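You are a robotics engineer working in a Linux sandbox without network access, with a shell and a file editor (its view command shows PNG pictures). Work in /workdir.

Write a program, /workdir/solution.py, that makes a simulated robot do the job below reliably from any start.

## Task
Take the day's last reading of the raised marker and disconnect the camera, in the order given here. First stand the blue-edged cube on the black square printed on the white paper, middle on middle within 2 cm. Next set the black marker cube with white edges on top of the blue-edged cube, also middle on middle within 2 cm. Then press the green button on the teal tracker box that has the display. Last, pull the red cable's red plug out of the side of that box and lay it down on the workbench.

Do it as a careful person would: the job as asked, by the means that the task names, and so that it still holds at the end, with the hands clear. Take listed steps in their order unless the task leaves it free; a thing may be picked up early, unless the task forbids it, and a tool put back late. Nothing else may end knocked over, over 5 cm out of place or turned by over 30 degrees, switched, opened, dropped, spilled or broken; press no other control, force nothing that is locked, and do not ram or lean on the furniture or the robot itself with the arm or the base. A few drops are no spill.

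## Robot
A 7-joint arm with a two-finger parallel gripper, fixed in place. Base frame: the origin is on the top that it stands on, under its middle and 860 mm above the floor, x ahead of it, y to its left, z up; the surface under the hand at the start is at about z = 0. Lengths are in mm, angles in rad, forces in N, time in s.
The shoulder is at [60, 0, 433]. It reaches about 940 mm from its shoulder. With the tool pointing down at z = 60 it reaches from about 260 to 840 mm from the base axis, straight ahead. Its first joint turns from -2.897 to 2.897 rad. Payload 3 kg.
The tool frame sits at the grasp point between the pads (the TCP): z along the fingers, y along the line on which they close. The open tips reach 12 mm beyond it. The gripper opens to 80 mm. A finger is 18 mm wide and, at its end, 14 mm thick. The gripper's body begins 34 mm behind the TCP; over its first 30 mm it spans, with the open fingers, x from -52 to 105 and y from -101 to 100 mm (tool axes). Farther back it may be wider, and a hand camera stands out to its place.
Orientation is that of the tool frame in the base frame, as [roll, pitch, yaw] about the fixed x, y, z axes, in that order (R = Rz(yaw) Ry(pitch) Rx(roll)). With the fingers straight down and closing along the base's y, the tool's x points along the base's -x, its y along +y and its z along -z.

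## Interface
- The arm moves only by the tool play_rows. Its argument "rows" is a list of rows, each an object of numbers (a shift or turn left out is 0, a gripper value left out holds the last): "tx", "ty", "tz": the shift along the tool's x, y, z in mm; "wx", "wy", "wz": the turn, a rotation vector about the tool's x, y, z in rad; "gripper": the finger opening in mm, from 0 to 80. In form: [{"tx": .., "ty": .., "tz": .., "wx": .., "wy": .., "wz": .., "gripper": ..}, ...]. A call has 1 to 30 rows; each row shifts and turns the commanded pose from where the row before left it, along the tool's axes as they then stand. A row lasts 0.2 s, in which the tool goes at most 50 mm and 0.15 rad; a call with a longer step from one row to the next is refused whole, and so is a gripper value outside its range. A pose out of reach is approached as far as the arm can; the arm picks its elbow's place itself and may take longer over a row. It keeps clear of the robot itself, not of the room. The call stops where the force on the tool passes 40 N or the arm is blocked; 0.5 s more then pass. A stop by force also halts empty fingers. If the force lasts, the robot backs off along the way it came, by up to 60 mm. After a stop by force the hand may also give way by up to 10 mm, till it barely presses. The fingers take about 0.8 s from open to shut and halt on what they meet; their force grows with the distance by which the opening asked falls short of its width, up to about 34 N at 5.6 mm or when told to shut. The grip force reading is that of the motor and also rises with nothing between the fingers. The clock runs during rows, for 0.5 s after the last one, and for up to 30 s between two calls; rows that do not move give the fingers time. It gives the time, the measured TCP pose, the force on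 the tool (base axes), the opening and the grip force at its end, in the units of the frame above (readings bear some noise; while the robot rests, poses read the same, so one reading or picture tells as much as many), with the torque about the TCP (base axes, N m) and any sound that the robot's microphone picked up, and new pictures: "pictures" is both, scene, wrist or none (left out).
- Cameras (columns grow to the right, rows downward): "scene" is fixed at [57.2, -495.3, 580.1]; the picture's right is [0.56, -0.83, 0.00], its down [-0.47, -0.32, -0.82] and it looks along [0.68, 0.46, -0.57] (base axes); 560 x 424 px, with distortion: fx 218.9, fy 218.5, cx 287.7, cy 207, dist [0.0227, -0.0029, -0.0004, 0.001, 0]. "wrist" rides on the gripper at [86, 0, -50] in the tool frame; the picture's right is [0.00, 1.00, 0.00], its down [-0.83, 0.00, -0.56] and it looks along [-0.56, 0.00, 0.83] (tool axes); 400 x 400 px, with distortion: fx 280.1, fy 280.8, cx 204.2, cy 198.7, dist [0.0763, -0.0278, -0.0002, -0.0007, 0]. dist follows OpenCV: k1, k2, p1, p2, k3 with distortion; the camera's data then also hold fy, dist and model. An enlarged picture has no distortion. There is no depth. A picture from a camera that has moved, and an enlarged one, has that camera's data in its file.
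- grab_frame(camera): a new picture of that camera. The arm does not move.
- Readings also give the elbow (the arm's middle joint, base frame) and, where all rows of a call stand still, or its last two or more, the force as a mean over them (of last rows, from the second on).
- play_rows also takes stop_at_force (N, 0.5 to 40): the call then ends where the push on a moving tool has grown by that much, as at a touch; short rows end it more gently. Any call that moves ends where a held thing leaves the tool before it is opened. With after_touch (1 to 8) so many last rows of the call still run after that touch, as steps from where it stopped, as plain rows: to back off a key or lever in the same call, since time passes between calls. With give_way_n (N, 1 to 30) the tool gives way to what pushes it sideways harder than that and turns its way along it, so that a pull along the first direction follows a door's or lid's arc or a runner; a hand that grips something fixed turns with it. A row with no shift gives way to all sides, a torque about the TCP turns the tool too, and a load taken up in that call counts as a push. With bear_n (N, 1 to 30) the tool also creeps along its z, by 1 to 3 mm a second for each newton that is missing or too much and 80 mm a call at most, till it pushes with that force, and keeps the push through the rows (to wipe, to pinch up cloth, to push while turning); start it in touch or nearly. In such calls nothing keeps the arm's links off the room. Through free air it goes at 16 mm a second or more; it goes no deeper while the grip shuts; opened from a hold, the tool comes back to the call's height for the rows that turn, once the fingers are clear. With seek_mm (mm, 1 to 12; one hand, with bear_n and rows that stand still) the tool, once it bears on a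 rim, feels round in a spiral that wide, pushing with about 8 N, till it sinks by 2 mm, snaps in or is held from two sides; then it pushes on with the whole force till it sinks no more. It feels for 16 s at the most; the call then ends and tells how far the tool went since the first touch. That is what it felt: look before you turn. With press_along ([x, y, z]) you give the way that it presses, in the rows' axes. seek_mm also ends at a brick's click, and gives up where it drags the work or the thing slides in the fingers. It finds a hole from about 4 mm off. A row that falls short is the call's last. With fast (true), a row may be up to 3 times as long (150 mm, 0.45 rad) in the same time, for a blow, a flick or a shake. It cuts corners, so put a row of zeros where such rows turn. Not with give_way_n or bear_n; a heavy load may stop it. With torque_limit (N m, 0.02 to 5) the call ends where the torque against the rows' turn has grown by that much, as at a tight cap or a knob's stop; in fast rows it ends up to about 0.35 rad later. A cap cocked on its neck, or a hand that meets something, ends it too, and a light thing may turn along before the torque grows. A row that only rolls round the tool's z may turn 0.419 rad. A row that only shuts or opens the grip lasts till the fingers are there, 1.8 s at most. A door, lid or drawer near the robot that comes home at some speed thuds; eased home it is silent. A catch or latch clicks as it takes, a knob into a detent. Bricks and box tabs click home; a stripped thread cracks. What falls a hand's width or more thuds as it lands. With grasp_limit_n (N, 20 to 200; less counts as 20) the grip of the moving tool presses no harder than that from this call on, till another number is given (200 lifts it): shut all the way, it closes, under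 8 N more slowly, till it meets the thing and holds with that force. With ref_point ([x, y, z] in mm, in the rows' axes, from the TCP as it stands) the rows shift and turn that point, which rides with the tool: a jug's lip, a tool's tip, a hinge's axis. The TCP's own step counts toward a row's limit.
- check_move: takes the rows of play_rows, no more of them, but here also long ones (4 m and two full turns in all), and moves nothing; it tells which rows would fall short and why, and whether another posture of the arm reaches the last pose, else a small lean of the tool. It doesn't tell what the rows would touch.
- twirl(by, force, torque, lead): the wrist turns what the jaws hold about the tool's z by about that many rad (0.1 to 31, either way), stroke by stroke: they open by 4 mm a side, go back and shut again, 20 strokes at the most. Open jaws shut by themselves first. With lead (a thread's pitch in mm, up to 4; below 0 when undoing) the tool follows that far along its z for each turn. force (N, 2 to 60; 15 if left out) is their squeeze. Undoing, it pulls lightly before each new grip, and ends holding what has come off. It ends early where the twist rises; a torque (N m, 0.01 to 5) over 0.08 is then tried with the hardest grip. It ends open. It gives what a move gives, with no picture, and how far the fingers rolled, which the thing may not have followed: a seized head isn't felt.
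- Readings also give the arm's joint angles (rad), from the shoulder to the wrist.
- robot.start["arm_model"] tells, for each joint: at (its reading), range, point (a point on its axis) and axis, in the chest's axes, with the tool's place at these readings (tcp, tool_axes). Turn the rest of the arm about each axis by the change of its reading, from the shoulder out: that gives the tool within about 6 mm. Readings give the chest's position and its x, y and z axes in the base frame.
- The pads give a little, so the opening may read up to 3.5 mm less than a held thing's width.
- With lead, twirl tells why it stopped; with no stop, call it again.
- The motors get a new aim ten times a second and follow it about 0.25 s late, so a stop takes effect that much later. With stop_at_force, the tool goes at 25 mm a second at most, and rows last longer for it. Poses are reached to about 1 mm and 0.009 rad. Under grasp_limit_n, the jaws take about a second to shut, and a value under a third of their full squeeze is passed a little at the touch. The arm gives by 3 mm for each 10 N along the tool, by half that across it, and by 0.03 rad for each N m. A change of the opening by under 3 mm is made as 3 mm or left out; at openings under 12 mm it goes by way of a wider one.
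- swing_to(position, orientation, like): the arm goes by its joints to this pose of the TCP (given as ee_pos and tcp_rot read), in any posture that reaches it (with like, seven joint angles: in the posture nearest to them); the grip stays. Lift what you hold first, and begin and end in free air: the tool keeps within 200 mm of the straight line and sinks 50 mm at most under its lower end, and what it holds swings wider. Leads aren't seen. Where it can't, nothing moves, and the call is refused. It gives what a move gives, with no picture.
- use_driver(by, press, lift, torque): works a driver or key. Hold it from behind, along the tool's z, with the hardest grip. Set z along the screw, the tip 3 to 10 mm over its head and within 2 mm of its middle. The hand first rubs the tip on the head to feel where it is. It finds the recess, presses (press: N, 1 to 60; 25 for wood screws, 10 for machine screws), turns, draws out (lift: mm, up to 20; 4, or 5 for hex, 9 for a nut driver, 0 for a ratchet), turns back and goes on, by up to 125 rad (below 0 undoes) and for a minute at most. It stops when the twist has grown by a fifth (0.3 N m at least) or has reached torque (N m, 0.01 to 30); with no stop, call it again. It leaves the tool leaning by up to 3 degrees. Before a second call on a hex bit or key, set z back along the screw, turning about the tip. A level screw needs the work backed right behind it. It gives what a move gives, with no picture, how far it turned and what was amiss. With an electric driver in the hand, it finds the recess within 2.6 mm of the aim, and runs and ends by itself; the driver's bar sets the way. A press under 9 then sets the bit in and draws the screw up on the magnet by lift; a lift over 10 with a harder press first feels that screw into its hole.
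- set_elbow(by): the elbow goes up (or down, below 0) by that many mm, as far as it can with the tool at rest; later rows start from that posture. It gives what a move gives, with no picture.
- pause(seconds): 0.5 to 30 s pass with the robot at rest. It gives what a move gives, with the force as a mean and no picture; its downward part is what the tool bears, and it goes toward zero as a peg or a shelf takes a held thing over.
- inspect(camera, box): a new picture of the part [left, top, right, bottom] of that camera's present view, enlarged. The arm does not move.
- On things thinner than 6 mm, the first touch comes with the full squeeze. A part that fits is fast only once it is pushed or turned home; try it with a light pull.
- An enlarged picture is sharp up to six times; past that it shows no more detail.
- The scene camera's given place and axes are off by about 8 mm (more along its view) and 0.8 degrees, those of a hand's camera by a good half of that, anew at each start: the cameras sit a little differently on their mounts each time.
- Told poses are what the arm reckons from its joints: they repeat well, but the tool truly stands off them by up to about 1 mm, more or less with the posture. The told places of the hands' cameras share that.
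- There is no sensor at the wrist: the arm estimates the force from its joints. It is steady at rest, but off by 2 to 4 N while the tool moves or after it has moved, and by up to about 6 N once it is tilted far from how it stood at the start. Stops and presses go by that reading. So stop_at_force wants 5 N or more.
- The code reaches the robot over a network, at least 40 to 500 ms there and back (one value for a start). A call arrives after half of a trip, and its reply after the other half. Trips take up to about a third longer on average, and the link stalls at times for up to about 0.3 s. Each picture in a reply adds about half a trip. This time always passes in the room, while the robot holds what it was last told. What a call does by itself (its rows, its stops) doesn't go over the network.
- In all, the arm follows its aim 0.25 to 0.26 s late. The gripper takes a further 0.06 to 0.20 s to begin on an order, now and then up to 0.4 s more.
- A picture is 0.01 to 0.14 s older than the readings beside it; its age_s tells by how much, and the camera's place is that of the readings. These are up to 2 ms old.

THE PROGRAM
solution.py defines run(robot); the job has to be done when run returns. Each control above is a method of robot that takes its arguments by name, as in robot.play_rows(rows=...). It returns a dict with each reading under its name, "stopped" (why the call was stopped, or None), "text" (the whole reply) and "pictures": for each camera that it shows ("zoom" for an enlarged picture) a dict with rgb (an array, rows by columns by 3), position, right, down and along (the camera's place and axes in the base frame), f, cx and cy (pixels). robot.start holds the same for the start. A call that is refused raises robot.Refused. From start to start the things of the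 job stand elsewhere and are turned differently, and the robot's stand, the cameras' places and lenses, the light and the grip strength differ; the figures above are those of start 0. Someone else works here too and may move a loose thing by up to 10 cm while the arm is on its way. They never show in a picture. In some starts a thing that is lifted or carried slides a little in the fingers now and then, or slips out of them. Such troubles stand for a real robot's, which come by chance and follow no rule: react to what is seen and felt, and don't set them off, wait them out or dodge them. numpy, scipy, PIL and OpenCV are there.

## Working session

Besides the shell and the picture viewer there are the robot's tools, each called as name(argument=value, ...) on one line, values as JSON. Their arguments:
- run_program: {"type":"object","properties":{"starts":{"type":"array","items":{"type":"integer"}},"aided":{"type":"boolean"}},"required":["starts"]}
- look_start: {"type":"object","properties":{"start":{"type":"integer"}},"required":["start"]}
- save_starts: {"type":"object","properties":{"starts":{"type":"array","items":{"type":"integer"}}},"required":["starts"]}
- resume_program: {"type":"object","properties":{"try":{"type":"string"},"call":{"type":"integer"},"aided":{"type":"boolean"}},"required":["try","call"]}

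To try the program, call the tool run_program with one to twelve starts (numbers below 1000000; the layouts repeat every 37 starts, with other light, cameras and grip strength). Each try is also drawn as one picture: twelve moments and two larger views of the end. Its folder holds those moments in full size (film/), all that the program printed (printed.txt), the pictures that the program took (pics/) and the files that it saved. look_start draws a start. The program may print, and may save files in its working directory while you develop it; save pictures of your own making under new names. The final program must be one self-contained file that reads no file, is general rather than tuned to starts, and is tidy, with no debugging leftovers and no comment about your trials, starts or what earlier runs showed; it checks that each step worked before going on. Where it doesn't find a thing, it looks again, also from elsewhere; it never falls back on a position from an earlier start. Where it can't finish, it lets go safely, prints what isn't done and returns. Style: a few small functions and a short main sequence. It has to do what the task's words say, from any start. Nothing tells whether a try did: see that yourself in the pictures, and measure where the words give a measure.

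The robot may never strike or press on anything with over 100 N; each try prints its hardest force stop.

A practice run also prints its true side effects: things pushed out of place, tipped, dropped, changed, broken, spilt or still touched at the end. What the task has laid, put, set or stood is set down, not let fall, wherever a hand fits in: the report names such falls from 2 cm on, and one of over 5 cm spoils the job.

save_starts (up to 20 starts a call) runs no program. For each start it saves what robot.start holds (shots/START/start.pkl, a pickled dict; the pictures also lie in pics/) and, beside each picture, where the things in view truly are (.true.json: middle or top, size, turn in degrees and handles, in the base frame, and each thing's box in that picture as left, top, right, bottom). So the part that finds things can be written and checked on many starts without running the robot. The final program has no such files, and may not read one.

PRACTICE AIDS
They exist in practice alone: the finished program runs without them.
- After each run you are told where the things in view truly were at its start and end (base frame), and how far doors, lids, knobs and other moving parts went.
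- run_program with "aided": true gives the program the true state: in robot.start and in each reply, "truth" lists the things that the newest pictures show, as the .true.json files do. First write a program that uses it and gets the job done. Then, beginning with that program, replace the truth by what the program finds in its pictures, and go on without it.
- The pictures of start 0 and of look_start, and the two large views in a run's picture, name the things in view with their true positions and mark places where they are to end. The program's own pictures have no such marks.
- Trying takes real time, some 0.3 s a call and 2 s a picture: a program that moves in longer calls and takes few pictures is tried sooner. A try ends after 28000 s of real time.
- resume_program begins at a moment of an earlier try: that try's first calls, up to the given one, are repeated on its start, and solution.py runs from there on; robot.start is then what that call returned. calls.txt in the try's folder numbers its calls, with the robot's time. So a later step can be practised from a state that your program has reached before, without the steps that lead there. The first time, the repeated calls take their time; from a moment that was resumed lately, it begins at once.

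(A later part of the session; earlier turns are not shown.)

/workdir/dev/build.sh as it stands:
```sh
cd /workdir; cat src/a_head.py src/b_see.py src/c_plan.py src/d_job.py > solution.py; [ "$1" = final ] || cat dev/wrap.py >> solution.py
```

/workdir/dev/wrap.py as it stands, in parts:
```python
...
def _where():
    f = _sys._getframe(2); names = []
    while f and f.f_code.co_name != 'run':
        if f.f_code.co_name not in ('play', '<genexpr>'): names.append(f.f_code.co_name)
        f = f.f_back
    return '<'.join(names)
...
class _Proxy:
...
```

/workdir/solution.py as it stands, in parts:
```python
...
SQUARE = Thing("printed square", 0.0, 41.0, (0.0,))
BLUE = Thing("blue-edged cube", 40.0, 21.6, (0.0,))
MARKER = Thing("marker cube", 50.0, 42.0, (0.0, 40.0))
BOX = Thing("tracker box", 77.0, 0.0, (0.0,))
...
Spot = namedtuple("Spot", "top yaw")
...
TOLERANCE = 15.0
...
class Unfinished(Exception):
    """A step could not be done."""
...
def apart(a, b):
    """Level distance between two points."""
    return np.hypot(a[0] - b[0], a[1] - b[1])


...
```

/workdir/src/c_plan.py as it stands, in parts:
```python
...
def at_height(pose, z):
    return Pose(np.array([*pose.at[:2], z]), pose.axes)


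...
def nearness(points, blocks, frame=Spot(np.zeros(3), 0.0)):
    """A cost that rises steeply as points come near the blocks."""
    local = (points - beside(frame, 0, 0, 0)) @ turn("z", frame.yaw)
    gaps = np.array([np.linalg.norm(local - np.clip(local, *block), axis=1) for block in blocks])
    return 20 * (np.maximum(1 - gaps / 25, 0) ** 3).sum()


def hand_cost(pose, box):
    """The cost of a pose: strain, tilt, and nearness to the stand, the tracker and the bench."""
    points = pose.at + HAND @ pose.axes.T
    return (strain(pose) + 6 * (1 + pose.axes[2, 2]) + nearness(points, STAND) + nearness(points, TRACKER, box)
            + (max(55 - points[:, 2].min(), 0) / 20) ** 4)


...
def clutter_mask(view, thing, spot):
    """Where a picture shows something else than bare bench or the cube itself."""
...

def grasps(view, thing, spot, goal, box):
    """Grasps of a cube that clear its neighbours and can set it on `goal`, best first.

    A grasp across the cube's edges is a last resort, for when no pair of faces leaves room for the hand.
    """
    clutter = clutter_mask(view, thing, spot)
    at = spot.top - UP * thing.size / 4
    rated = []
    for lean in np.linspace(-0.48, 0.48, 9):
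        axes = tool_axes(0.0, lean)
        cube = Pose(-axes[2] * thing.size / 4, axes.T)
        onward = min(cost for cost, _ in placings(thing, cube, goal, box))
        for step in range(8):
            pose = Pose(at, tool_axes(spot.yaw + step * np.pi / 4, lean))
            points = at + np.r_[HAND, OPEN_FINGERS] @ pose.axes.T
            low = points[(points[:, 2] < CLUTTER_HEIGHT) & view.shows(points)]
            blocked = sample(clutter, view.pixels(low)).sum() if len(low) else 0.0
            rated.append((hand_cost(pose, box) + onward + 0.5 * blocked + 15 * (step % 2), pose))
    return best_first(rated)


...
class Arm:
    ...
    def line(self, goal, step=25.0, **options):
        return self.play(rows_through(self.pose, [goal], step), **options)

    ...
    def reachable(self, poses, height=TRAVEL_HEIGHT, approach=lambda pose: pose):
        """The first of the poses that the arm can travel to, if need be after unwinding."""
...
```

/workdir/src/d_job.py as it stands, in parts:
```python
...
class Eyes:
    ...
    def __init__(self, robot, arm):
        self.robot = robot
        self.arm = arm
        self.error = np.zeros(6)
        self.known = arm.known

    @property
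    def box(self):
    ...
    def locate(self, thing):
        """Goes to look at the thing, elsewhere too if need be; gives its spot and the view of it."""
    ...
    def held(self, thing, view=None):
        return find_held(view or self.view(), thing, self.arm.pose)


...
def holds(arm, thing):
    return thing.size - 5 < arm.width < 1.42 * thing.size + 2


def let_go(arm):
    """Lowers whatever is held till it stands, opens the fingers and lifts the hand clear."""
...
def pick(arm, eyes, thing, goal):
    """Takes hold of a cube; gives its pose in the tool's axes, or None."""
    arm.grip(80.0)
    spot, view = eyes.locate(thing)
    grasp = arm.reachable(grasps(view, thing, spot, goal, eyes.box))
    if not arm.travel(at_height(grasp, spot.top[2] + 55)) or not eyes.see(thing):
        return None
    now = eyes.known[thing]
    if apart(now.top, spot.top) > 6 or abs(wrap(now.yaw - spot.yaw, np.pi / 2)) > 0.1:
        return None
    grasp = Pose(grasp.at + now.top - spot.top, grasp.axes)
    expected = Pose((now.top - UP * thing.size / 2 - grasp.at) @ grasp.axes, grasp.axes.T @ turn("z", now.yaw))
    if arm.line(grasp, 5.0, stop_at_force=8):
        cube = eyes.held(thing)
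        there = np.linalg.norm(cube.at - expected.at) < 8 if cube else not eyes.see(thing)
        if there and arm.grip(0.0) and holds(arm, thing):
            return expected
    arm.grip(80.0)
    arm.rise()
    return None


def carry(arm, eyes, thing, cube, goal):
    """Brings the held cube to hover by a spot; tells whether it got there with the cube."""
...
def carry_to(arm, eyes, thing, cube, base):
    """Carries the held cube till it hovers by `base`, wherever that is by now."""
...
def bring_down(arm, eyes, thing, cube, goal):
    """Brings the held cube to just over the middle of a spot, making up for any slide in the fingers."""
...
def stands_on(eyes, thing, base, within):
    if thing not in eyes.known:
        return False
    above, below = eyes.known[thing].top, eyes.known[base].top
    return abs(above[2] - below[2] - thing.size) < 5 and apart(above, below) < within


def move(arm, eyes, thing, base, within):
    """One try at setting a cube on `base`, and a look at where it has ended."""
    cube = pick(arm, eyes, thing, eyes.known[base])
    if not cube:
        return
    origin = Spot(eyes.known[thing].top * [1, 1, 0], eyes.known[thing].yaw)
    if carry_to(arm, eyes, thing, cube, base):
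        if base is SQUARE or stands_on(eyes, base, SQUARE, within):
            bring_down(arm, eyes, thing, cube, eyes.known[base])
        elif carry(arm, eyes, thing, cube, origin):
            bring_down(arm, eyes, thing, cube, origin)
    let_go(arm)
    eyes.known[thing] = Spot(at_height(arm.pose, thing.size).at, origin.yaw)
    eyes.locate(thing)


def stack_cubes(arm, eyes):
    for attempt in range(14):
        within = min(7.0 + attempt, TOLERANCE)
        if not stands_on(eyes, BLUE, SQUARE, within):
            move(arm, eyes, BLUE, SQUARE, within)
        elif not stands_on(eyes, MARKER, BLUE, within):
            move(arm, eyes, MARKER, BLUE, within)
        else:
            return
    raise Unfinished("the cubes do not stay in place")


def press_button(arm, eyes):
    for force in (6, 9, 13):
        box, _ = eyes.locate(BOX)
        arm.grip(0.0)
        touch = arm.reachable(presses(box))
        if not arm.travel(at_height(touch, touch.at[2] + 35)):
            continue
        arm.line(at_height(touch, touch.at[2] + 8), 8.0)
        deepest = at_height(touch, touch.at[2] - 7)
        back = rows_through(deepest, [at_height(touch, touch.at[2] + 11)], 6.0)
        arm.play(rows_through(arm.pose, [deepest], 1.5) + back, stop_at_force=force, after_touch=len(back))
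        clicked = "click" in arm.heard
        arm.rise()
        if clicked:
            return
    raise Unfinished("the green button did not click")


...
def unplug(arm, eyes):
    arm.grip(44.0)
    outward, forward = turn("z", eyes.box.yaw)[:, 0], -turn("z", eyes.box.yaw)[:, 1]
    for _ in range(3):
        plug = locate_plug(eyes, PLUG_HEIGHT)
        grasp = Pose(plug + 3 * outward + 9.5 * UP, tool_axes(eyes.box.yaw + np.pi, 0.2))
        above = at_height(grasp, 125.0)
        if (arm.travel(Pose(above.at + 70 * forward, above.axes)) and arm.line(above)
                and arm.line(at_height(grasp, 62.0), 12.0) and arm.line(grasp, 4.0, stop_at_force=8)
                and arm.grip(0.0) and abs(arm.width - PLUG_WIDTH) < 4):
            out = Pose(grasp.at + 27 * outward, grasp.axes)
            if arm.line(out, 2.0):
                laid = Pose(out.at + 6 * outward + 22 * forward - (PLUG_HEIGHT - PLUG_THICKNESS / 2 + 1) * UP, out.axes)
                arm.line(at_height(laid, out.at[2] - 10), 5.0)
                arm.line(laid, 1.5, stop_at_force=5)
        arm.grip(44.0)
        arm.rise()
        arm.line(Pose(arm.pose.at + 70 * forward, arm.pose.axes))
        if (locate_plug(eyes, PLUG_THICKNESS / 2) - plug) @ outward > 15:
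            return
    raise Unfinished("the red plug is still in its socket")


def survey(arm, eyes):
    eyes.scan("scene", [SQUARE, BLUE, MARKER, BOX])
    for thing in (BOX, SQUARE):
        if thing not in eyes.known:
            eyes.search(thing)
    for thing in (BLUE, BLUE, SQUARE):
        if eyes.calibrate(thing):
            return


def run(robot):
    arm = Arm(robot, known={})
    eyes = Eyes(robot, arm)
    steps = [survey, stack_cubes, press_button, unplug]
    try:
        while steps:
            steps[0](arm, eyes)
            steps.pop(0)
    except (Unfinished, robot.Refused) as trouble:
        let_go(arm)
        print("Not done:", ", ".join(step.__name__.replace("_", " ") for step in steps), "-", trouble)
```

run_program(starts=[374,303,563,232,492,421,941,350,610,870,279,539])

```text
start 374: the program ran to its end; ended at 132 s after 118 calls; force stops 0; side effects: none; picture: runs/021_start374/film.png
truly, at the start (base frame, mm): test cube middle [308.0, -285.0, 20.0], turned -16.0 degrees; printed target top [742.0, -182.0, 0.0], turned -45.0 degrees; marker cube middle [451.0, -242.0, 25.0], turned -163.0 degrees; camera plug middle [442.0, 287.0, 30.0], turned 45.0 degrees; paper sheet middle [692.0, -127.0, 0.0], its own corners [[518.0, -98.0, 0.0], [708.0, -302.0, 1.0], [866.0, -155.0, 0.0], [675.0, 49.0, 1.0]], 100% lying open
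truly, at the end (base frame, mm): test cube middle [743.0, -183.0, 20.0], turned 44.0 degrees; printed target top [743.0, -183.0, 0.0], turned -45.0 degrees; marker cube middle [742.0, -183.0, 65.0], turned -136.0 degrees; capture button middle [351.0, 337.0, 76.0], slid to -0.0 (shut 0.0, open 3.0); camera plug middle [449.0, 247.0, 11.0], turned 51.0 degrees; clear button middle [382.0, 305.0, 76.0], slid to -0.0 (shut 0.0, open 3.0); test cube middle [371.0, 180.0, 20.0], turned -33.0 degrees; mode dial middle [312.0, 375.0, 84.0], turned to 0.0 degrees (shut 0.0, open 60.0); tracker power switch middle [277.0, 410.0, 81.0], turned to 7.0 degrees (shut -7.0, open 7.0); focus ring middle [671.0, 224.0, 273.0], turned to 60.0 degrees (shut 0.0, open 120.0); test cube middle [265.0, 103.0, 30.0], turned -20.0 degrees; lens cover middle [676.0, 170.0, 292.0], turned to 170.0 degrees (shut 0.0, open 170.0); calibration board middle [163.0, 219.0, 9.0], turned -41.0 degrees; square peg middle [178.0, 380.0, 30.0], turned -40.0 degrees; square peg middle [134.0, 425.0, 30.0], turned -46.0 degrees; tracker cord middle [235.0, 527.0, 20.0]
truly, parts that move: capture button slides from 0 (shut) to 3 (open) mm: -0 at the start, -0 to -0 on the way, -0 at the end; mode dial turns from 0 (shut) to 60 (open) degrees: 0 at the start, 0 to 0 on the way, 0 at the end; tracker power switch turns from -7 (shut) to 7 (open) degrees: 7 at the start, 7 to 7 on the way, 7 at the end; clear button slides from 0 (shut) to 3 (open) mm: -0 at the start, -0 to -0 on the way, -0 at the end; focus ring turns from 0 (shut) to 120 (open) degrees: 60 at the start, 60 to 60 on the way, 60 at the end; lens cover turns from 0 (shut) to 170 (open) degrees: 170 at the start, 170 to 170 on the way,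 170 at the end
pics 44 cpu 6 {'post': (10, 108), 'box': (12, 106), 'stand': (117, 36)} | #95 heard click; #108 heard pop

start 303: the program ran to its end; ended at 145 s after 116 calls; force stops 0; side effects: none; picture: runs/021_start303/film.png
truly, at the start (base frame, mm): test cube middle [281.0, -327.0, 20.0], turned -171.0 degrees; printed target top [742.0, -182.0, 0.0], turned -45.0 degrees; marker cube middle [545.0, -369.0, 25.0], turned -160.0 degrees; camera plug middle [441.0, 287.0, 30.0], turned 45.0 degrees; test cube middle [325.0, -14.0, 30.0], turned -20.0 degrees
truly, at the end (base frame, mm): test cube middle [743.0, -182.0, 21.0], turned -137.0 degrees; printed target top [742.0, -182.0, 0.0], turned -45.0 degrees; marker cube middle [743.0, -181.0, 66.0], turned -137.0 degrees; capture button middle [351.0, 337.0, 76.0], slid to -0.0 (shut 0.0, open 3.0); camera plug middle [448.0, 247.0, 11.0], turned 51.0 degrees; clear button middle [382.0, 306.0, 76.0], slid to -0.0 (shut 0.0, open 3.0); mode dial middle [312.0, 375.0, 84.0], turned to 0.0 degrees (shut 0.0, open 60.0); tracker power switch middle [277.0, 410.0, 81.0], turned to 7.0 degrees (shut -7.0, open 7.0); square peg middle [238.0, 264.0, 30.0], turned -40.0 degrees; test cube middle [431.0, 64.0, 20.0], turned -33.0 degrees; focus ring middle [671.0, 224.0, 273.0], turned to 60.0 degrees (shut 0.0, open 120.0); square peg middle [193.0, 309.0, 30.0], turned -45.0 degrees; lens cover middle [676.0, 170.0, 292.0], turned to 170.0 degrees (shut 0.0, open 170.0); calibration board middle [223.0, 103.0, 9.0], turned -41.0 degrees; test cube middle [325.0, -14.0, 30.0], turned -20.0 degrees; square peg middle [153.0, 349.0, 30.0], turned -50.0 degrees
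truly, parts that move: capture button slides from 0 (shut) to 3 (open) mm: -0 at the start, -0 to -0 on the way, -0 at the end; mode dial turns from 0 (shut) to 60 (open) degrees: 0 at the start, 0 to 0 on the way, 0 at the end; tracker power switch turns from -7 (shut) to 7 (open) degrees: 7 at the start, 7 to 7 on the way, 7 at the end; clear button slides from 0 (shut) to 3 (open) mm: -0 at the start, -0 to -0 on the way, -0 at the end; focus ring turns from 0 (shut) to 120 (open) degrees: 60 at the start, 60 to 60 on the way, 60 at the end; lens cover turns from 0 (shut) to 170 (open) degrees: 170 at the start, 170 to 170 on the way, 170 at the end
pics 42 cpu 5 {'post': (11, 106), 'box': (13, 104), 'stand': (131, 34)} | #93 heard click; #106 heard pop

start 563: the program ran to its end; ended at 140 s after 118 calls; force stops 0; side effects: none; picture: runs/021_start563/film.png
truly, at the start (base frame, mm): test cube middle [400.0, -302.0, 20.0], turned 73.0 degrees; printed target top [777.0, -217.0, 0.0], turned -45.0 degrees; marker cube middle [663.0, -445.0, 25.0], turned 64.0 degrees; camera plug middle [477.0, 252.0, 30.0], turned 45.0 degrees; lens cover middle [712.0, 135.0, 292.0], turned to 170.0 degrees (shut 0.0, open 170.0); focus ring middle [707.0, 189.0, 273.0], turned to 60.0 degrees (shut 0.0, open 120.0); test cube middle [313.0, 79.0, 30.0], turned -20.0 degrees; test cube middle [419.0, 157.0, 20.0], turned -33.0 degrees
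truly, at the end (base frame, mm): test cube middle [779.0, -218.0, 20.0], turned -46.0 degrees; printed target top [778.0, -216.0, 0.0], turned -45.0 degrees; marker cube middle [780.0, -218.0, 65.0], turned 43.0 degrees; capture button middle [386.0, 301.0, 76.0], slid to -0.0 (shut 0.0, open 3.0); camera plug middle [484.0, 213.0, 11.0], turned 51.0 degrees; clear button middle [417.0, 270.0, 76.0], slid to -0.0 (shut 0.0, open 3.0); test cube middle [419.0, 157.0, 20.0], turned -33.0 degrees; mode dial middle [347.0, 339.0, 84.0], turned to 0.0 degrees (shut 0.0, open 60.0); tracker power switch middle [312.0, 375.0, 81.0], turned to 7.0 degrees (shut -7.0, open 7.0); test cube middle [313.0, 79.0, 30.0], turned -20.0 degrees; focus ring middle [707.0, 189.0, 273.0], turned to 60.0 degrees (shut 0.0, open 120.0); lens cover middle [712.0, 135.0, 292.0], turned to 170.0 degrees (shut 0.0, open 170.0); calibration board middle [210.0, 196.0, 9.0], turned -41.0 degrees; square peg middle [225.0, 357.0, 30.0], turned -40.0 degrees; square peg middle [181.0, 402.0, 30.0], turned -45.0 degrees; tracker cord middle [270.0, 491.0, 20.0]
truly, parts that move: lens cover turns from 0 (shut) to 170 (open) degrees: 170 at the start, 170 to 170 on the way, 170 at the end; focus ring turns from 0 (shut) to 120 (open) degrees: 60 at the start, 60 to 60 on the way, 60 at the end; capture button slides from 0 (shut) to 3 (open) mm: -0 at the start, -0 to -0 on the way, -0 at the end; clear button slides from 0 (shut) to 3 (open) mm: -0 at the start, -0 to -0 on the way, -0 at the end; mode dial turns from 0 (shut) to 60 (open) degrees: 0 at the start, 0 to 0 on the way, 0 at the end; tracker power switch turns from -7 (shut) to 7 (open) degrees: 7 at the start, 7 to 7 on the way,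 7 at the end
pics 44 cpu 6 {'post': (10, 108), 'box': (12, 106), 'stand': (153, 95)} | #95 heard click; #108 heard pop

start 232: the program ran to its end; ended at 168 s after 123 calls; force stops 0; side effects: none; picture: runs/021_start232/film.png
truly, at the start (base frame, mm): test cube middle [438.0, 109.0, 20.0], turned -111.0 degrees; printed target top [753.0, 396.0, 0.0], turned 0.0 degrees; marker cube middle [863.0, 17.0, 25.0], turned -167.0 degrees; capture button middle [110.0, 486.0, 76.0], slid to -0.0 (shut 0.0, open 3.0); camera plug middle [209.0, 515.0, 30.0], turned 90.0 degrees; lens cover middle [458.0, 598.0, 292.0], turned to 170.0 degrees (shut 0.0, open 170.0); clear button middle [154.0, 486.0, 76.0], slid to -0.0 (shut 0.0, open 3.0); mode dial middle [56.0, 485.0, 84.0], turned to 0.0 degrees (shut 0.0, open 60.0); test cube middle [276.0, 350.0, 20.0], turned 12.0 degrees; tracker power switch middle [6.0, 486.0, 81.0], turned to 7.0 degrees (shut -7.0, open 7.0); test cube middle [256.0, 220.0, 30.0], turned 25.0 degrees
truly, at the end (base frame, mm): test cube middle [755.0, 396.0, 20.0], turned 87.0 degrees; printed target top [753.0, 397.0, 0.0], turned 0.0 degrees; marker cube middle [753.0, 395.0, 65.0], turned 178.0 degrees; capture button middle [110.0, 486.0, 76.0], slid to -0.0 (shut 0.0, open 3.0); camera plug middle [243.0, 488.0, 11.0], turned 97.0 degrees; clear button middle [154.0, 486.0, 76.0], slid to -0.0 (shut 0.0, open 3.0); test cube middle [276.0, 350.0, 20.0], turned 12.0 degrees; lens cover middle [458.0, 598.0, 292.0], turned to 170.0 degrees (shut 0.0, open 170.0); test cube middle [256.0, 220.0, 30.0], turned 25.0 degrees; calibration board middle [101.0, 230.0, 9.0], turned 4.0 degrees; tracker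 cord middle [-106.0, 539.0, 20.0]; tracker plug middle [-150.0, 573.0, 99.0], turned 0.0 degrees; camera cable middle [556.0, 639.0, 61.0]
truly, parts that move: capture button slides from 0 (shut) to 3 (open) mm: -0 at the start, -0 to -0 on the way, -0 at the end; lens cover turns from 0 (shut) to 170 (open) degrees: 170 at the start, 170 to 170 on the way, 170 at the end; clear button slides from 0 (shut) to 3 (open) mm: -0 at the start, -0 to -0 on the way, -0 at the end; mode dial turns from 0 (shut) to 60 (open) degrees: 0 at the start, 0 to 0 on the way, 0 at the end; tracker power switch turns from -7 (shut) to 7 (open) degrees: 7 at the start, 7 to 7 on the way, 7 at the end
pics 48 cpu 8 {'post': (11, 113), 'box': (12, 112), 'stand': (140, 108)} | #100 heard click; #113 heard pop

start 492: the program ran to its end; ended at 141 s after 121 calls; force stops 0; side effects: none; picture: runs/021_start492/film.png
truly, at the start (base frame, mm): test cube middle [425.0, -353.0, 20.0], turned -40.0 degrees; printed target top [777.0, -217.0, 0.0], turned -45.0 degrees; marker cube middle [572.0, -562.0, 25.0], turned -118.0 degrees; capture button middle [386.0, 301.0, 76.0], slid to -0.0 (shut 0.0, open 3.0); camera plug middle [477.0, 251.0, 30.0], turned 45.0 degrees; focus ring middle [707.0, 189.0, 273.0], turned to 60.0 degrees (shut 0.0, open 120.0); lens cover middle [712.0, 134.0, 292.0], turned to 170.0 degrees (shut 0.0, open 170.0); clear button middle [417.0, 270.0, 76.0], slid to -0.0 (shut 0.0, open 3.0); mode dial middle [347.0, 339.0, 84.0], turned to 0.0 degrees (shut 0.0, open 60.0); tracker power switch middle [312.0, 375.0, 81.0], turned to 7.0 degrees (shut -7.0, open 7.0); square peg middle [232.0, 270.0, 30.0], turned -40.0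 degrees; test cube middle [424.0, 71.0, 20.0], turned -33.0 degrees
truly, at the end (base frame, mm): test cube middle [779.0, -220.0, 20.0], turned -136.0 degrees; printed target top [780.0, -215.0, 0.0], turned -44.0 degrees; marker cube middle [778.0, -220.0, 65.0], turned -137.0 degrees; capture button middle [386.0, 301.0, 76.0], slid to -0.0 (shut 0.0, open 3.0); camera plug middle [483.0, 210.0, 11.0], turned 51.0 degrees; clear button middle [417.0, 270.0, 76.0], slid to -0.0 (shut 0.0, open 3.0); mode dial middle [347.0, 339.0, 84.0], turned to 0.0 degrees (shut 0.0, open 60.0); test cube middle [424.0, 71.0, 20.0], turned -33.0 degrees; tracker power switch middle [312.0, 375.0, 81.0], turned to 7.0 degrees (shut -7.0, open 7.0); focus ring middle [707.0, 189.0, 273.0], turned to 60.0 degrees (shut 0.0, open 120.0); square peg middle [232.0, 270.0, 30.0], turned -40.0 degrees; lens cover middle [712.0, 134.0, 292.0], turned to 170.0 degrees (shut 0.0, open 170.0); test cube middle [318.0, -7.0, 30.0], turned -20.0 degrees; calibration board middle [216.0, 110.0, 9.0], turned -41.0 degrees; camera cable middle [810.0, 95.0, 61.0]
truly, parts that move: capture button slides from 0 (shut) to 3 (open) mm: -0 at the start, -0 to -0 on the way, -0 at the end; focus ring turns from 0 (shut) to 120 (open) degrees: 60 at the start, 60 to 60 on the way, 60 at the end; lens cover turns from 0 (shut) to 170 (open) degrees: 170 at the start, 170 to 170 on the way, 170 at the end; clear button slides from 0 (shut) to 3 (open) mm: -0 at the start, -0 to -0 on the way, -0 at the end; mode dial turns from 0 (shut) to 60 (open) degrees: 0 at the start, 0 to 0 on the way, 0 at the end; tracker power switch turns from -7 (shut) to 7 (open) degrees: 7 at the start, 7 to 7 on the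 way, 7 at the end
pics 47 cpu 7 {'post': (11, 111), 'box': (13, 109), 'stand': (152, 98)} | #98 heard click; #111 heard pop

start 421: the program ran to its end; ended at 145 s after 121 calls; force stops 0; side effects: none; picture: runs/021_start421/film.png
truly, at the start (base frame, mm): test cube middle [541.0, -285.0, 20.0], turned -32.0 degrees; printed target top [742.0, -182.0, 0.0], turned -45.0 degrees; marker cube middle [467.0, -416.0, 25.0], turned 48.0 degrees; camera plug middle [442.0, 287.0, 30.0], turned 45.0 degrees
truly, at the end (base frame, mm): test cube middle [742.0, -181.0, 20.0], turned -136.0 degrees; printed target top [742.0, -182.0, 0.0], turned -45.0 degrees; marker cube middle [742.0, -181.0, 65.0], turned 43.0 degrees; capture button middle [351.0, 337.0, 76.0], slid to -0.0 (shut 0.0, open 3.0); camera plug middle [446.0, 245.0, 11.0], turned 51.0 degrees; clear button middle [382.0, 305.0, 76.0], slid to -0.0 (shut 0.0, open 3.0); mode dial middle [312.0, 375.0, 84.0], turned to 0.0 degrees (shut 0.0, open 60.0); test cube middle [371.0, 124.0, 20.0], turned -33.0 degrees; tracker power switch middle [277.0, 410.0, 81.0], turned to 7.0 degrees (shut -7.0, open 7.0); focus ring middle [671.0, 224.0, 273.0], turned to 60.0 degrees (shut 0.0, open 120.0); lens cover middle [676.0, 170.0, 292.0], turned to 170.0 degrees (shut 0.0, open 170.0); square peg middle [177.0, 325.0, 30.0], turned -40.0 degrees; test cube middle [264.0, 47.0, 30.0], turned -20.0 degrees; calibration board middle [162.0, 163.0, 9.0], turned -41.0 degrees; square peg middle [132.0, 370.0, 30.0], turned -46.0 degrees; tracker cord middle [235.0, 527.0, 20.0]
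truly, parts that move: capture button slides from 0 (shut) to 3 (open) mm: -0 at the start, -0 to -0 on the way, -0 at the end; mode dial turns from 0 (shut) to 60 (open) degrees: 0 at the start, 0 to 0 on the way, 0 at the end; tracker power switch turns from -7 (shut) to 7 (open) degrees: 7 at the start, 7 to 7 on the way, 7 at the end; clear button slides from 0 (shut) to 3 (open) mm: -0 at the start, -0 to -0 on the way, -0 at the end; focus ring turns from 0 (shut) to 120 (open) degrees: 60 at the start, 60 to 60 on the way, 60 at the end; lens cover turns from 0 (shut) to 170 (open) degrees: 170 at the start, 170 to 170 on the way, 170 at the end
pics 47 cpu 7 {'post': (10, 111), 'box': (12, 109), 'stand': (131, 98)} | #98 heard click; #111 heard pop

start 941: the program ran to its end; ended at 141 s after 124 calls; force stops 0; side effects: none; picture: runs/021_start941/film.png
truly, at the start (base frame, mm): test cube middle [239.0, 448.0, 20.0], turned 26.0 degrees; printed target top [313.0, -106.0, 0.0], turned -135.0 degrees; marker cube middle [165.0, 330.0, 25.0], turned 56.0 degrees; capture button middle [832.0, 286.0, 76.0], slid to -0.0 (shut 0.0, open 3.0); camera plug middle [782.0, 195.0, 30.0], turned -45.0 degrees; lens cover middle [665.0, -40.0, 292.0], turned to 170.0 degrees (shut 0.0, open 170.0); focus ring middle [719.0, -35.0, 273.0], turned to 60.0 degrees (shut 0.0, open 120.0); paper sheet middle [368.0, -55.0, 0.0], its own corners [[397.0, 119.0, 0.0], [193.0, -72.0, 1.0], [340.0, -230.0, 0.0], [544.0, -39.0, 1.0]], 100% lying open; camera cable middle [627.0, -122.0, 63.0]
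truly, at the end (base frame, mm): test cube middle [313.0, -106.0, 20.0], turned 42.0 degrees; printed target top [313.0, -106.0, 0.0], turned -135.0 degrees; marker cube middle [311.0, -103.0, 65.0], turned -138.0 degrees; capture button middle [832.0, 286.0, 76.0], slid to -0.0 (shut 0.0, open 3.0); camera plug middle [737.0, 191.0, 11.0], turned -39.0 degrees; clear button middle [800.0, 255.0, 76.0], slid to -0.0 (shut 0.0, open 3.0); mode dial middle [869.0, 325.0, 84.0], turned to 0.0 degrees (shut 0.0, open 60.0); focus ring middle [719.0, -35.0, 273.0], turned to 60.0 degrees (shut 0.0, open 120.0); tracker power switch middle [905.0, 360.0, 81.0], turned to 7.0 degrees (shut -7.0, open 7.0); lens cover middle [665.0, -40.0, 292.0], turned to 170.0 degrees (shut 0.0, open 170.0); tracker cord middle [1021.0, 401.0, 20.0]; camera cable middle [624.0, -138.0, 61.0]; test cube middle [512.0, 429.0, 20.0], turned -123.0 degrees; tracker plug middle [1077.0, 408.0, 99.0], turned -135.0 degrees
truly, parts that move: capture button slides from 0 (shut) to 3 (open) mm: -0 at the start, -0 to -0 on the way, -0 at the end; lens cover turns from 0 (shut) to 170 (open) degrees: 170 at the start, 170 to 170 on the way, 170 at the end; focus ring turns from 0 (shut) to 120 (open) degrees: 60 at the start, 60 to 60 on the way, 60 at the end; mode dial turns from 0 (shut) to 60 (open) degrees: 0 at the start, 0 to 0 on the way, 0 at the end; tracker power switch turns from -7 (shut) to 7 (open) degrees: 7 at the start, 7 to 7 on the way, 7 at the end; clear button slides from 0 (shut) to 3 (open) mm: -0 at the start, -0 to -0 on the way, -0 at the end
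pics 49 cpu 6 {'post': (10, 114), 'box': (11, 112), 'stand': (21, 71)} | #101 heard click; #114 heard pop

start 350: the program ran to its end; ended at 152 s after 115 calls; force stops 0; side effects: none; picture: runs/021_start350/film.png
truly, at the start (base frame, mm): test cube middle [431.0, -145.0, 20.0], turned -102.0 degrees; printed target top [742.0, -182.0, 0.0], turned -45.0 degrees; marker cube middle [398.0, -331.0, 25.0], turned -164.0 degrees; camera plug middle [441.0, 287.0, 30.0], turned 45.0 degrees; test cube middle [300.0, 11.0, 30.0], turned -20.0 degrees
truly, at the end (base frame, mm): test cube middle [741.0, -182.0, 20.0], turned -136.0 degrees; printed target top [742.0, -182.0, 0.0], turned -45.0 degrees; marker cube middle [741.0, -181.0, 65.0], turned -136.0 degrees; capture button middle [351.0, 337.0, 76.0], slid to -0.0 (shut 0.0, open 3.0); camera plug middle [447.0, 245.0, 11.0], turned 51.0 degrees; clear button middle [382.0, 306.0, 76.0], slid to -0.0 (shut 0.0, open 3.0); mode dial middle [312.0, 375.0, 84.0], turned to 0.0 degrees (shut 0.0, open 60.0); test cube middle [406.0, 89.0, 20.0], turned -33.0 degrees; tracker power switch middle [277.0, 410.0, 81.0], turned to 7.0 degrees (shut -7.0, open 7.0); focus ring middle [671.0, 224.0, 273.0], turned to 60.0 degrees (shut 0.0, open 120.0); square peg middle [213.0, 289.0, 30.0], turned -40.0 degrees; lens cover middle [676.0, 170.0, 292.0], turned to 170.0 degrees (shut 0.0, open 170.0); square peg middle [168.0, 334.0, 30.0], turned -45.0 degrees; test cube middle [300.0, 11.0, 30.0], turned -20.0 degrees; calibration board middle [197.0, 128.0, 9.0], turned -41.0 degrees; square peg middle [129.0, 373.0, 30.0], turned -50.0 degrees
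truly, parts that move: capture button slides from 0 (shut) to 3 (open) mm: -0 at the start, -0 to -0 on the way, -0 at the end; mode dial turns from 0 (shut) to 60 (open) degrees: 0 at the start, 0 to 0 on the way, 0 at the end; tracker power switch turns from -7 (shut) to 7 (open) degrees: 7 at the start, 7 to 7 on the way, 7 at the end; clear button slides from 0 (shut) to 3 (open) mm: -0 at the start, -0 to -0 on the way, -0 at the end; focus ring turns from 0 (shut) to 120 (open) degrees: 60 at the start, 60 to 60 on the way, 60 at the end; lens cover turns from 0 (shut) to 170 (open) degrees: 170 at the start, 170 to 170 on the way, 170 at the end
pics 41 cpu 5 {'post': (11, 105), 'box': (11, 104), 'stand': (131, 92)} | #92 heard click; #105 heard pop

start 610: the program ran to its end; ended at 165 s after 118 calls; force stops 0; side effects: none; picture: runs/021_start610/film.png
truly, at the start (base frame, mm): test cube middle [378.0, -235.0, 20.0], turned 16.0 degrees; printed target top [742.0, -182.0, 0.0], turned -45.0 degrees; marker cube middle [538.0, -471.0, 25.0], turned 5.0 degrees; camera plug middle [441.0, 287.0, 30.0], turned 45.0 degrees; test cube middle [296.0, 16.0, 30.0], turned -20.0 degrees; test cube middle [402.0, 93.0, 20.0], turned -33.0 degrees; paper sheet middle [692.0, -126.0, 0.0], its own corners [[518.0, -98.0, 0.0], [708.0, -302.0, 1.0], [866.0, -155.0, 0.0], [675.0, 49.0, 1.0]], 100% lying open
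truly, at the end (base frame, mm): test cube middle [743.0, -181.0, 20.0], turned 133.0 degrees; printed target top [745.0, -183.0, 0.0], turned -45.0 degrees; marker cube middle [741.0, -181.0, 65.0], turned 43.0 degrees; capture button middle [351.0, 337.0, 76.0], slid to -0.0 (shut 0.0, open 3.0); camera plug middle [447.0, 246.0, 11.0], turned 52.0 degrees; clear button middle [382.0, 306.0, 76.0], slid to -0.0 (shut 0.0, open 3.0); mode dial middle [312.0, 375.0, 84.0], turned to 0.0 degrees (shut 0.0, open 60.0); test cube middle [402.0, 93.0, 20.0], turned -33.0 degrees; tracker power switch middle [277.0, 410.0, 81.0], turned to 7.0 degrees (shut -7.0, open 7.0); focus ring middle [671.0, 224.0, 273.0], turned to 60.0 degrees (shut 0.0, open 120.0); square peg middle [208.0, 294.0, 30.0], turned -40.0 degrees; lens cover middle [676.0, 170.0, 292.0], turned to 170.0 degrees (shut 0.0, open 170.0); test cube middle [296.0, 16.0, 30.0], turned -20.0 degrees; calibration board middle [193.0, 132.0, 9.0], turned -41.0 degrees; square peg middle [164.0, 338.0, 30.0], turned -45.0 degrees; square peg middle [124.0, 378.0, 30.0], turned -50.0 degrees
truly, parts that move: capture button slides from 0 (shut) to 3 (open) mm: -0 at the start, -0 to -0 on the way, -0 at the end; mode dial turns from 0 (shut) to 60 (open) degrees: 0 at the start, 0 to 0 on the way, 0 at the end; tracker power switch turns from -7 (shut) to 7 (open) degrees: 7 at the start, 7 to 7 on the way, 7 at the end; clear button slides from 0 (shut) to 3 (open) mm: -0 at the start, -0 to -0 on the way, -0 at the end; focus ring turns from 0 (shut) to 120 (open) degrees: 60 at the start, 60 to 60 on the way, 60 at the end; lens cover turns from 0 (shut) to 170 (open) degrees: 170 at the start, 170 to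 170 on the way, 170 at the end
pics 44 cpu 5 {'post': (10, 108), 'box': (12, 106), 'stand': (133, 95)} | #95 heard click; #108 heard pop

start 870: the program ran to its end; ended at 137 s after 118 calls; force stops 0; side effects: none; picture: runs/021_start870/film.png
truly, at the start (base frame, mm): test cube middle [532.0, -326.0, 20.0], turned -169.0 degrees; printed target top [742.0, -182.0, 0.0], turned -45.0 degrees; marker cube middle [381.0, -396.0, 25.0], turned -37.0 degrees; capture button middle [351.0, 337.0, 76.0], slid to -0.0 (shut 0.0, open 3.0); camera plug middle [441.0, 287.0, 30.0], turned 45.0 degrees; lens cover middle [676.0, 170.0, 292.0], turned to 170.0 degrees (shut 0.0, open 170.0); focus ring middle [671.0, 224.0, 273.0], turned to 60.0 degrees (shut 0.0, open 120.0); clear button middle [382.0, 306.0, 76.0], slid to -0.0 (shut 0.0, open 3.0); test cube middle [412.0, 83.0, 20.0], turned -33.0 degrees; mode dial middle [312.0, 375.0, 84.0], turned to 0.0 degrees (shut 0.0, open 60.0); test cube middle [306.0, 5.0, 30.0], turned -20.0 degrees; camera cable middle [759.0, 132.0, 63.0]; tracker power switch middle [277.0, 410.0, 81.0], turned to 7.0 degrees (shut -7.0, open 7.0)
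truly, at the end (base frame, mm): test cube middle [742.0, -182.0, 20.0], turned -137.0 degrees; printed target top [743.0, -181.0, 0.0], turned -45.0 degrees; marker cube middle [740.0, -182.0, 65.0], turned -47.0 degrees; capture button middle [351.0, 337.0, 76.0], slid to -0.0 (shut 0.0, open 3.0); camera plug middle [447.0, 244.0, 11.0], turned 50.0 degrees; clear button middle [382.0, 306.0, 76.0], slid to -0.0 (shut 0.0, open 3.0); mode dial middle [312.0, 375.0, 84.0], turned to 0.0 degrees (shut 0.0, open 60.0); test cube middle [412.0, 83.0, 20.0], turned -33.0 degrees; tracker power switch middle [277.0, 410.0, 81.0], turned to 7.0 degrees (shut -7.0, open 7.0); square peg middle [220.0, 282.0, 30.0], turned -40.0 degrees; focus ring middle [671.0, 224.0, 273.0], turned to 60.0 degrees (shut 0.0, open 120.0); lens cover middle [676.0, 170.0, 292.0], turned to 170.0 degrees (shut 0.0, open 170.0); square peg middle [175.0, 327.0, 30.0], turned -45.0 degrees; calibration board middle [204.0, 122.0, 9.0], turned -41.0 degrees; test cube middle [306.0, 5.0, 30.0], turned -20.0 degrees; tracker cord middle [235.0, 527.0, 20.0]
truly, parts that move: capture button slides from 0 (shut) to 3 (open) mm: -0 at the start, -0 to -0 on the way, -0 at the end; lens cover turns from 0 (shut) to 170 (open) degrees: 170 at the start, 170 to 170 on the way, 170 at the end; focus ring turns from 0 (shut) to 120 (open) degrees: 60 at the start, 60 to 60 on the way, 60 at the end; clear button slides from 0 (shut) to 3 (open) mm: -0 at the start, -0 to -0 on the way, -0 at the end; mode dial turns from 0 (shut) to 60 (open) degrees: 0 at the start, 0 to 0 on the way, 0 at the end; tracker power switch turns from -7 (shut) to 7 (open) degrees: 7 at the start, 7 to 7 on the way,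 7 at the end
pics 44 cpu 6 {'post': (11, 108), 'box': (13, 106), 'stand': (132, 95)} | #95 heard click; #108 heard pop

start 279: the program ran to its end; ended at 140 s after 117 calls; force stops 0; side effects: none; picture: runs/021_start279/film.png
truly, at the start (base frame, mm): test cube middle [403.0, -319.0, 20.0], turned -4.0 degrees; printed target top [742.0, -182.0, 0.0], turned -45.0 degrees; marker cube middle [272.0, -153.0, 25.0], turned -161.0 degrees; camera plug middle [441.0, 287.0, 30.0], turned 45.0 degrees; paper sheet middle [692.0, -126.0, 0.0], its own corners [[518.0, -98.0, 0.0], [708.0, -302.0, 1.0], [866.0, -155.0, 0.0], [675.0, 49.0, 1.0]], 100% lying open
truly, at the end (base frame, mm): test cube middle [743.0, -182.0, 20.0], turned 43.0 degrees; printed target top [742.0, -182.0, 0.0], turned -45.0 degrees; marker cube middle [743.0, -181.0, 65.0], turned -47.0 degrees; capture button middle [351.0, 337.0, 76.0], slid to -0.0 (shut 0.0, open 3.0); camera plug middle [447.0, 247.0, 11.0], turned 51.0 degrees; clear button middle [382.0, 306.0, 76.0], slid to -0.0 (shut 0.0, open 3.0); mode dial middle [312.0, 375.0, 84.0], turned to 0.0 degrees (shut 0.0, open 60.0); test cube middle [317.0, 178.0, 20.0], turned -33.0 degrees; focus ring middle [671.0, 224.0, 273.0], turned to 60.0 degrees (shut 0.0, open 120.0); lens cover middle [676.0, 170.0, 292.0], turned to 170.0 degrees (shut 0.0, open 170.0); test cube middle [211.0, 100.0, 30.0], turned -20.0 degrees; calibration board middle [109.0, 216.0, 9.0], turned -41.0 degrees; camera cable middle [774.0, 130.0, 61.0]
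truly, parts that move: capture button slides from 0 (shut) to 3 (open) mm: -0 at the start, -0 to -0 on the way, -0 at the end; mode dial turns from 0 (shut) to 60 (open) degrees: 0 at the start, 0 to 0 on the way, 0 at the end; clear button slides from 0 (shut) to 3 (open) mm: -0 at the start, -0 to -0 on the way, -0 at the end; tracker power switch turns from -7 (shut) to 7 (open) degrees: 7 at the start, 7 to 7 on the way, 7 at the end; focus ring turns from 0 (shut) to 120 (open) degrees: 60 at the start, 60 to 60 on the way, 60 at the end; lens cover turns from 0 (shut) to 170 (open) degrees: 170 at the start, 170 to 170 on the way, 170 at the end
pics 43 cpu 5 {'post': (10, 107), 'box': (12, 105), 'stand': (34, 65)} | #94 heard click; #107 heard pop

start 539: the program ran to its end; ended at 152 s after 123 calls; force stops 0; side effects: none; picture: runs/021_start539/film.png
truly, at the start (base frame, mm): test cube middle [422.0, -353.0, 20.0], turned -149.0 degrees; printed target top [742.0, -182.0, 0.0], turned -45.0 degrees; marker cube middle [574.0, -457.0, 25.0], turned -69.0 degrees; camera plug middle [441.0, 287.0, 30.0], turned 45.0 degrees; test cube middle [344.0, -32.0, 30.0], turned -20.0 degrees
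truly, at the end (base frame, mm): test cube middle [745.0, -182.0, 20.0], turned -137.0 degrees; printed target top [740.0, -183.0, 0.0], turned -45.0 degrees; marker cube middle [744.0, -182.0, 65.0], turned -47.0 degrees; capture button middle [351.0, 337.0, 76.0], slid to -0.0 (shut 0.0, open 3.0); camera plug middle [448.0, 251.0, 11.0], turned 50.0 degrees; clear button middle [382.0, 306.0, 76.0], slid to -0.0 (shut 0.0, open 3.0); mode dial middle [312.0, 375.0, 84.0], turned to 0.0 degrees (shut 0.0, open 60.0); square peg middle [257.0, 245.0, 30.0], turned -40.0 degrees; tracker power switch middle [277.0, 410.0, 81.0], turned to 7.0 degrees (shut -7.0, open 7.0); focus ring middle [671.0, 224.0, 273.0], turned to 60.0 degrees (shut 0.0, open 120.0); test cube middle [450.0, 45.0, 20.0], turned -33.0 degrees; square peg middle [212.0, 290.0, 30.0], turned -45.0 degrees; lens cover middle [676.0, 170.0, 292.0], turned to 170.0 degrees (shut 0.0, open 170.0); calibration board middle [241.0, 84.0, 9.0], turned -41.0 degrees; square peg middle [172.0, 330.0, 30.0], turned -50.0 degrees; test cube middle [344.0, -32.0, 30.0], turned -20.0 degrees
truly, parts that move: capture button slides from 0 (shut) to 3 (open) mm: -0 at the start, -0 to -0 on the way, -0 at the end; lens cover turns from 0 (shut) to 170 (open) degrees: 170 at the start, 170 to 170 on the way, 170 at the end; focus ring turns from 0 (shut) to 120 (open) degrees: 60 at the start, 60 to 60 on the way, 60 at the end; mode dial turns from 0 (shut) to 60 (open) degrees: 0 at the start, 0 to 0 on the way, 0 at the end; tracker power switch turns from -7 (shut) to 7 (open) degrees: 7 at the start, 7 to 7 on the way, 7 at the end; clear button slides from 0 (shut) to 3 (open) mm: -0 at the start, -0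 to -0 on the way, -0 at the end
pics 47 cpu 6 {'post': (11, 113), 'box': (13, 111), 'stand': (132, 100)} | #100 heard click; #113 heard pop
```

```bash
cd /workdir && cat > dev/dist.py <<'EOF'
import sys,re,glob,numpy as np
for d in sorted(sum((glob.glob(f'runs/{a}') for a in sys.argv[1:]),[])):
    out=[]; last={}; held=[]; n=0
    for l in open(d+'/log.txt'):
        m=re.match(r'(\d+) ',l)
        if m: n=int(m[1]); where=l
        m=re.match(r'\s+find_tag (\S+) \S+ \[(.*?)\] (\S+)',l)
        if m:
            p=np.array(m[2].split(),float); k=m[1][:4]
            if k in last and np.linalg.norm(p-last[k])>14: out.append(f'#{n} {k} {last[k].astype(int).tolist()}>{p.astype(int).tolist()}')
            last[k]=p
        m=re.match(r'\s+find_held \(array\(\[(.*?)\]\), array\(\[(.*?)\]',l)
        if m: held.append('(%d %d %d|%.2f)'%(*np.array(m[1].split(','),float).round(), float(m[2].split(',')[0])))
        if 'find_held None' in l: held.append('None')
    print(d[5:], '; '.join(out), '\n      held', ' '.join(held))
EOF
python3 dev/dist.py '020_*' '021_*'
```

```text
020_start1073 #61 blue [483, -199, 40]>[743, -182, 40]; #91 mark [560, -494, 50]>[743, -182, 90] 
      held (2 0 9|-0.12) (2 0 9|-0.13) (1 0 9|-0.12) (0 1 13|0.00) (0 1 13|0.00) (0 0 13|0.00)
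021_start232 #17 blue [440, 97, 40]>[440, 111, 40]; #46 prin [755, 381, 0]>[753, 395, 0]; #59 blue [437, 109, 40]>[753, 395, 40]; #65 mark [865, 1, 50]>[862, 16, 50]; #89 mark [862, 16, 50]>[752, 394, 90] 
      held (-3 0 8|0.36) (-3 0 9|0.36) (-3 0 10|0.36) (4 0 12|-0.35) (5 0 12|-0.35) (5 0 12|-0.35)
021_start279 #40 prin [758, -180, 0]>[742, -181, 0]; #53 blue [403, -319, 40]>[742, -181, 40]; #83 mark [272, -153, 50]>[742, -180, 90] 
      held (-2 0 9|0.12) (-2 0 9|0.13) (-2 0 9|0.13) (-3 0 13|0.23) (-4 0 13|0.23) (-4 0 12|0.24)
021_start303 #39 prin [728, -174, 0]>[741, -180, 0]; #52 blue [279, -327, 40]>[742, -180, 40]; #82 mark [543, -366, 50]>[742, -179, 90] 
      held (-4 0 12|0.24) (-3 0 12|0.24) (-4 0 12|0.24) (-2 -1 14|0.01) (-2 0 15|0.00) (-2 0 14|0.00)
021_start350 #16 mark [384, -325, 50]>[399, -316, 50]; #51 blue [430, -144, 40]>[741, -181, 40]; #57 mark [399, -316, 50]>[397, -330, 50]; #81 mark [397, -329, 50]>[741, -180, 90] 
      held (-2 0 12|0.12) (-2 1 12|0.12) (-2 1 12|0.12) (-4 0 15|0.15) (-3 0 15|0.14) (-2 0 15|0.14)
021_start374 #24 blue [300, -282, 40]>[312, -291, 40]; #41 prin [758, -187, 0]>[742, -182, 0]; #54 blue [307, -284, 40]>[741, -181, 40]; #84 mark [451, -242, 50]>[742, -183, 90] 
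      held (-1 0 10|0.12) (-2 1 10|0.12) (-2 0 10|0.12) (0 0 13|0.12) (-1 1 12|0.12) (-1 0 12|0.12)
021_start421 #16 prin [753, -184, 0]>[734, -183, 0]; #57 blue [540, -284, 40]>[740, -181, 40]; #87 mark [466, -415, 50]>[740, -181, 90] 
      held (-1 0 11|-0.01) (-1 -1 11|-0.01) (-1 -1 11|-0.01) (-2 0 14|-0.01) (-1 -1 14|-0.01) (-2 -1 14|-0.01)
021_start492 #16 blue [411, -360, 40]>[423, -349, 40]; #16 mark [564, -574, 50]>[572, -562, 50]; #57 blue [425, -352, 40]>[777, -216, 40]; #87 mark [572, -561, 50]>[777, -219, 90] 
      held (1 -1 11|-0.12) (1 0 11|-0.12) (1 0 11|-0.12) (1 0 13|-0.13) (1 1 13|-0.13) (0 0 13|-0.13)
021_start539 #14 blue [435, -333, 40]>[425, -351, 40]; #14 mark [591, -438, 50]>[584, -458, 50]; #42 prin [768, -151, 0]>[742, -181, 0]; #59 blue [422, -352, 40]>[742, -181, 40]; #89 mark [574, -456, 50]>[743, -181, 90] 
      held (0 0 11|-0.00) (0 -1 11|-0.01) (1 0 10|-0.01) (0 0 11|0.00) (1 1 12|-0.00) (0 0 11|-0.00)
021_start563 #54 blue [400, -301, 40]>[778, -216, 40]; #84 mark [663, -443, 50]>[780, -217, 90] 
      held (1 0 8|-0.11) (2 0 9|-0.12) (2 1 9|-0.12) (2 -1 12|-0.12) (2 1 12|-0.12) (2 0 12|-0.12)
021_start610 #13 blue [386, -222, 40]>[381, -238, 40]; #41 prin [757, -169, 0]>[743, -180, 0]; #54 blue [379, -234, 40]>[743, -181, 40]; #84 mark [539, -470, 50]>[742, -180, 90] 
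      held (-2 0 12|0.12) (-2 1 12|0.12) (-2 1 12|0.12) (-2 0 14|0.01) (-2 0 15|0.00) (-2 1 15|-0.00)
021_start870 #13 blue [525, -315, 40]>[531, -329, 40]; #24 prin [737, -165, 0]>[743, -181, 0]; #54 blue [532, -326, 40]>[740, -181, 40]; #84 mark [381, -395, 50]>[740, -181, 90] 
      held (2 1 10|-0.00) (1 1 9|-0.00) (1 0 10|-0.00) (-1 2 13|-0.00) (-1 0 12|-0.00) (-1 0 13|-0.00)
021_start941 #18 blue [228, 457, 40]>[244, 453, 40]; #59 blue [238, 447, 40]>[311, -106, 40]; #90 mark [164, 329, 50]>[309, -103, 90] 
      held (1 -1 9|-0.23) (1 0 9|-0.24) (1 0 9|-0.23) (-4 0 12|0.36) (-5 0 13|0.35) (-4 0 12|0.36)
```

```bash
cd /workdir && cp -r src old/src_v2 && python3 - <<'EOF'
def rep(old,new):
    global s
    assert s.count(old)==1, old
    s=s.replace(old,new)
p='src/c_plan.py'; s=open(p).read()
rep('''def grasps(view, thing, spot, goal, box):
''','''def grasps(view, thing, known, goal):
''')
rep('''    clutter = clutter_mask(view, thing, spot)
''','''    spot, box, other = known[thing], known[BOX], MARKER if thing is BLUE else BLUE
    clutter = clutter_mask(view, thing, spot)
''')
rep('''            rated.append((hand_cost(pose, box) + onward + 0.5 * blocked + 15 * (step % 2), pose))
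''','''            cost = hand_cost(pose, box) + onward + 0.5 * blocked + 15 * (step % 2)
            if other in known:
                cost += nearness(points, [np.array([(-0.5, -0.5, 0), (0.5, 0.5, 1)]) * other.size], known[other])
            rated.append((cost, pose))
''')
open(p,'w').write(s)

p='src/d_job.py'; s=open(p).read()
rep('''        self.known = arm.known
''','''        self.known = arm.known
        self.homes = {}
''')
rep('''    grasp = arm.reachable(grasps(view, thing, spot, goal, eyes.box))
''','''    grasp = arm.reachable(grasps(view, thing, eyes.known, goal))
''')
a=s.index('def move(arm'); b=s.index('def press_button')
s=s[:a]+'''def move(arm, eyes, thing, base, within):
    """One try at setting a cube on `base`; if that is not in its place, the cube goes back where it came from."""
    def ready():
        return base is SQUARE or stands_on(eyes, base, SQUARE, within)

    cube = pick(arm, eyes, thing, eyes.known[base])
    if not cube:
        return
    origin = eyes.known[thing]
    goal = home = eyes.homes.setdefault(thing, Spot(origin.top * [1, 1, 0], origin.yaw))
    try:
        if ready() and carry_to(arm, eyes, thing, cube, base) and ready():
            goal = eyes.known[base]
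    finally:
        if holds(arm, thing) and (goal is not home or carry(arm, eyes, thing, cube, home)):
            bring_down(arm, eyes, thing, cube, goal)
        let_go(arm)
    eyes.known[thing] = Spot(at_height(arm.pose, goal.top[2] + thing.size).at + SET_APART, origin.yaw)
    eyes.locate(thing)


def marker_in_the_way(eyes):
    if MARKER not in eyes.homes:
        return False
    return stands_on(eyes, MARKER, BLUE, 40) or apart(eyes.known[MARKER].top, eyes.known[SQUARE].top) < 80


def stack_cubes(arm, eyes, aim=7.0):
    for attempt in range(14):
        within = min(aim + attempt, TOLERANCE)
        based = stands_on(eyes, BLUE, SQUARE, within)
        if based and stands_on(eyes, MARKER, BLUE, within):
            return
        thing, base = (MARKER, BLUE) if based or marker_in_the_way(eyes) else (BLUE, SQUARE)
        move(arm, eyes, thing, base, within)
    raise Unfinished("the cubes do not stay in place")


'''.replace(' + SET_APART','')+s[b:]
rep('''                arm.line(at_height(laid, out.at[2] - 10), 5.0)
''','''                arm.line(at_height(laid, out.at[2] - 10), 5.0, stop_at_force=10)
''')
rep('''def survey(arm, eyes):''','''def check_stack(arm, eyes):
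    eyes.locate(MARKER)
    stack_cubes(arm, eyes, aim=TOLERANCE)


def survey(arm, eyes):''')
rep('''[survey, stack_cubes, press_button, unplug]''','''[survey, stack_cubes, press_button, unplug, check_stack]''')
open(p,'w').write(s)
EOF
cat > dev/fault.py <<'EOF'

# ===== practice-only: lets the cube drop on purpose, to exercise the recovery =====
_inner = _Proxy.__getattr__
_count = {}
def _faulty(s, name):
    call = _inner(s, name)
    if name != 'play_rows': return call
    def play(**kw):
        where = _where()
        key = 'carry' if where.startswith('travel<carry') else 'down' if where.startswith('line<bring_down') else None
        _count[key] = _count.get(key, 0) + 1
        share = FAULTS.get((key, _count[key]))
        if share is None: return call(**kw)
        call(rows=kw['rows'][:max(1, int(share * len(kw['rows'])))])
        call(rows=[{'gripper': 75}])
        r = dict(call(rows=[{'gripper': 0}])); r['stopped'] = 'lost'
        s.events.append(f'DROP#{s.n} at {r["ee_pos"]}')
        return r
    return play
_Proxy.__getattr__ = _faulty
EOF
sed -i "s/not in ('play', '<genexpr>')/not in ('play', '<genexpr>', 'call')/" dev/wrap.py
sh dev/build.sh; cat dev/fault.py >> solution.py; echo "FAULTS = {('carry',1):0.6, ('carry',3):0.7}" >> solution.py; python3 -c "import ast;ast.parse(open('solution.py').read())"; head -3 runs/021_start374/calls.txt
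```

```text
1 0.1 s grab_frame
2 0.2 s inspect
3 0.7 s inspect
```

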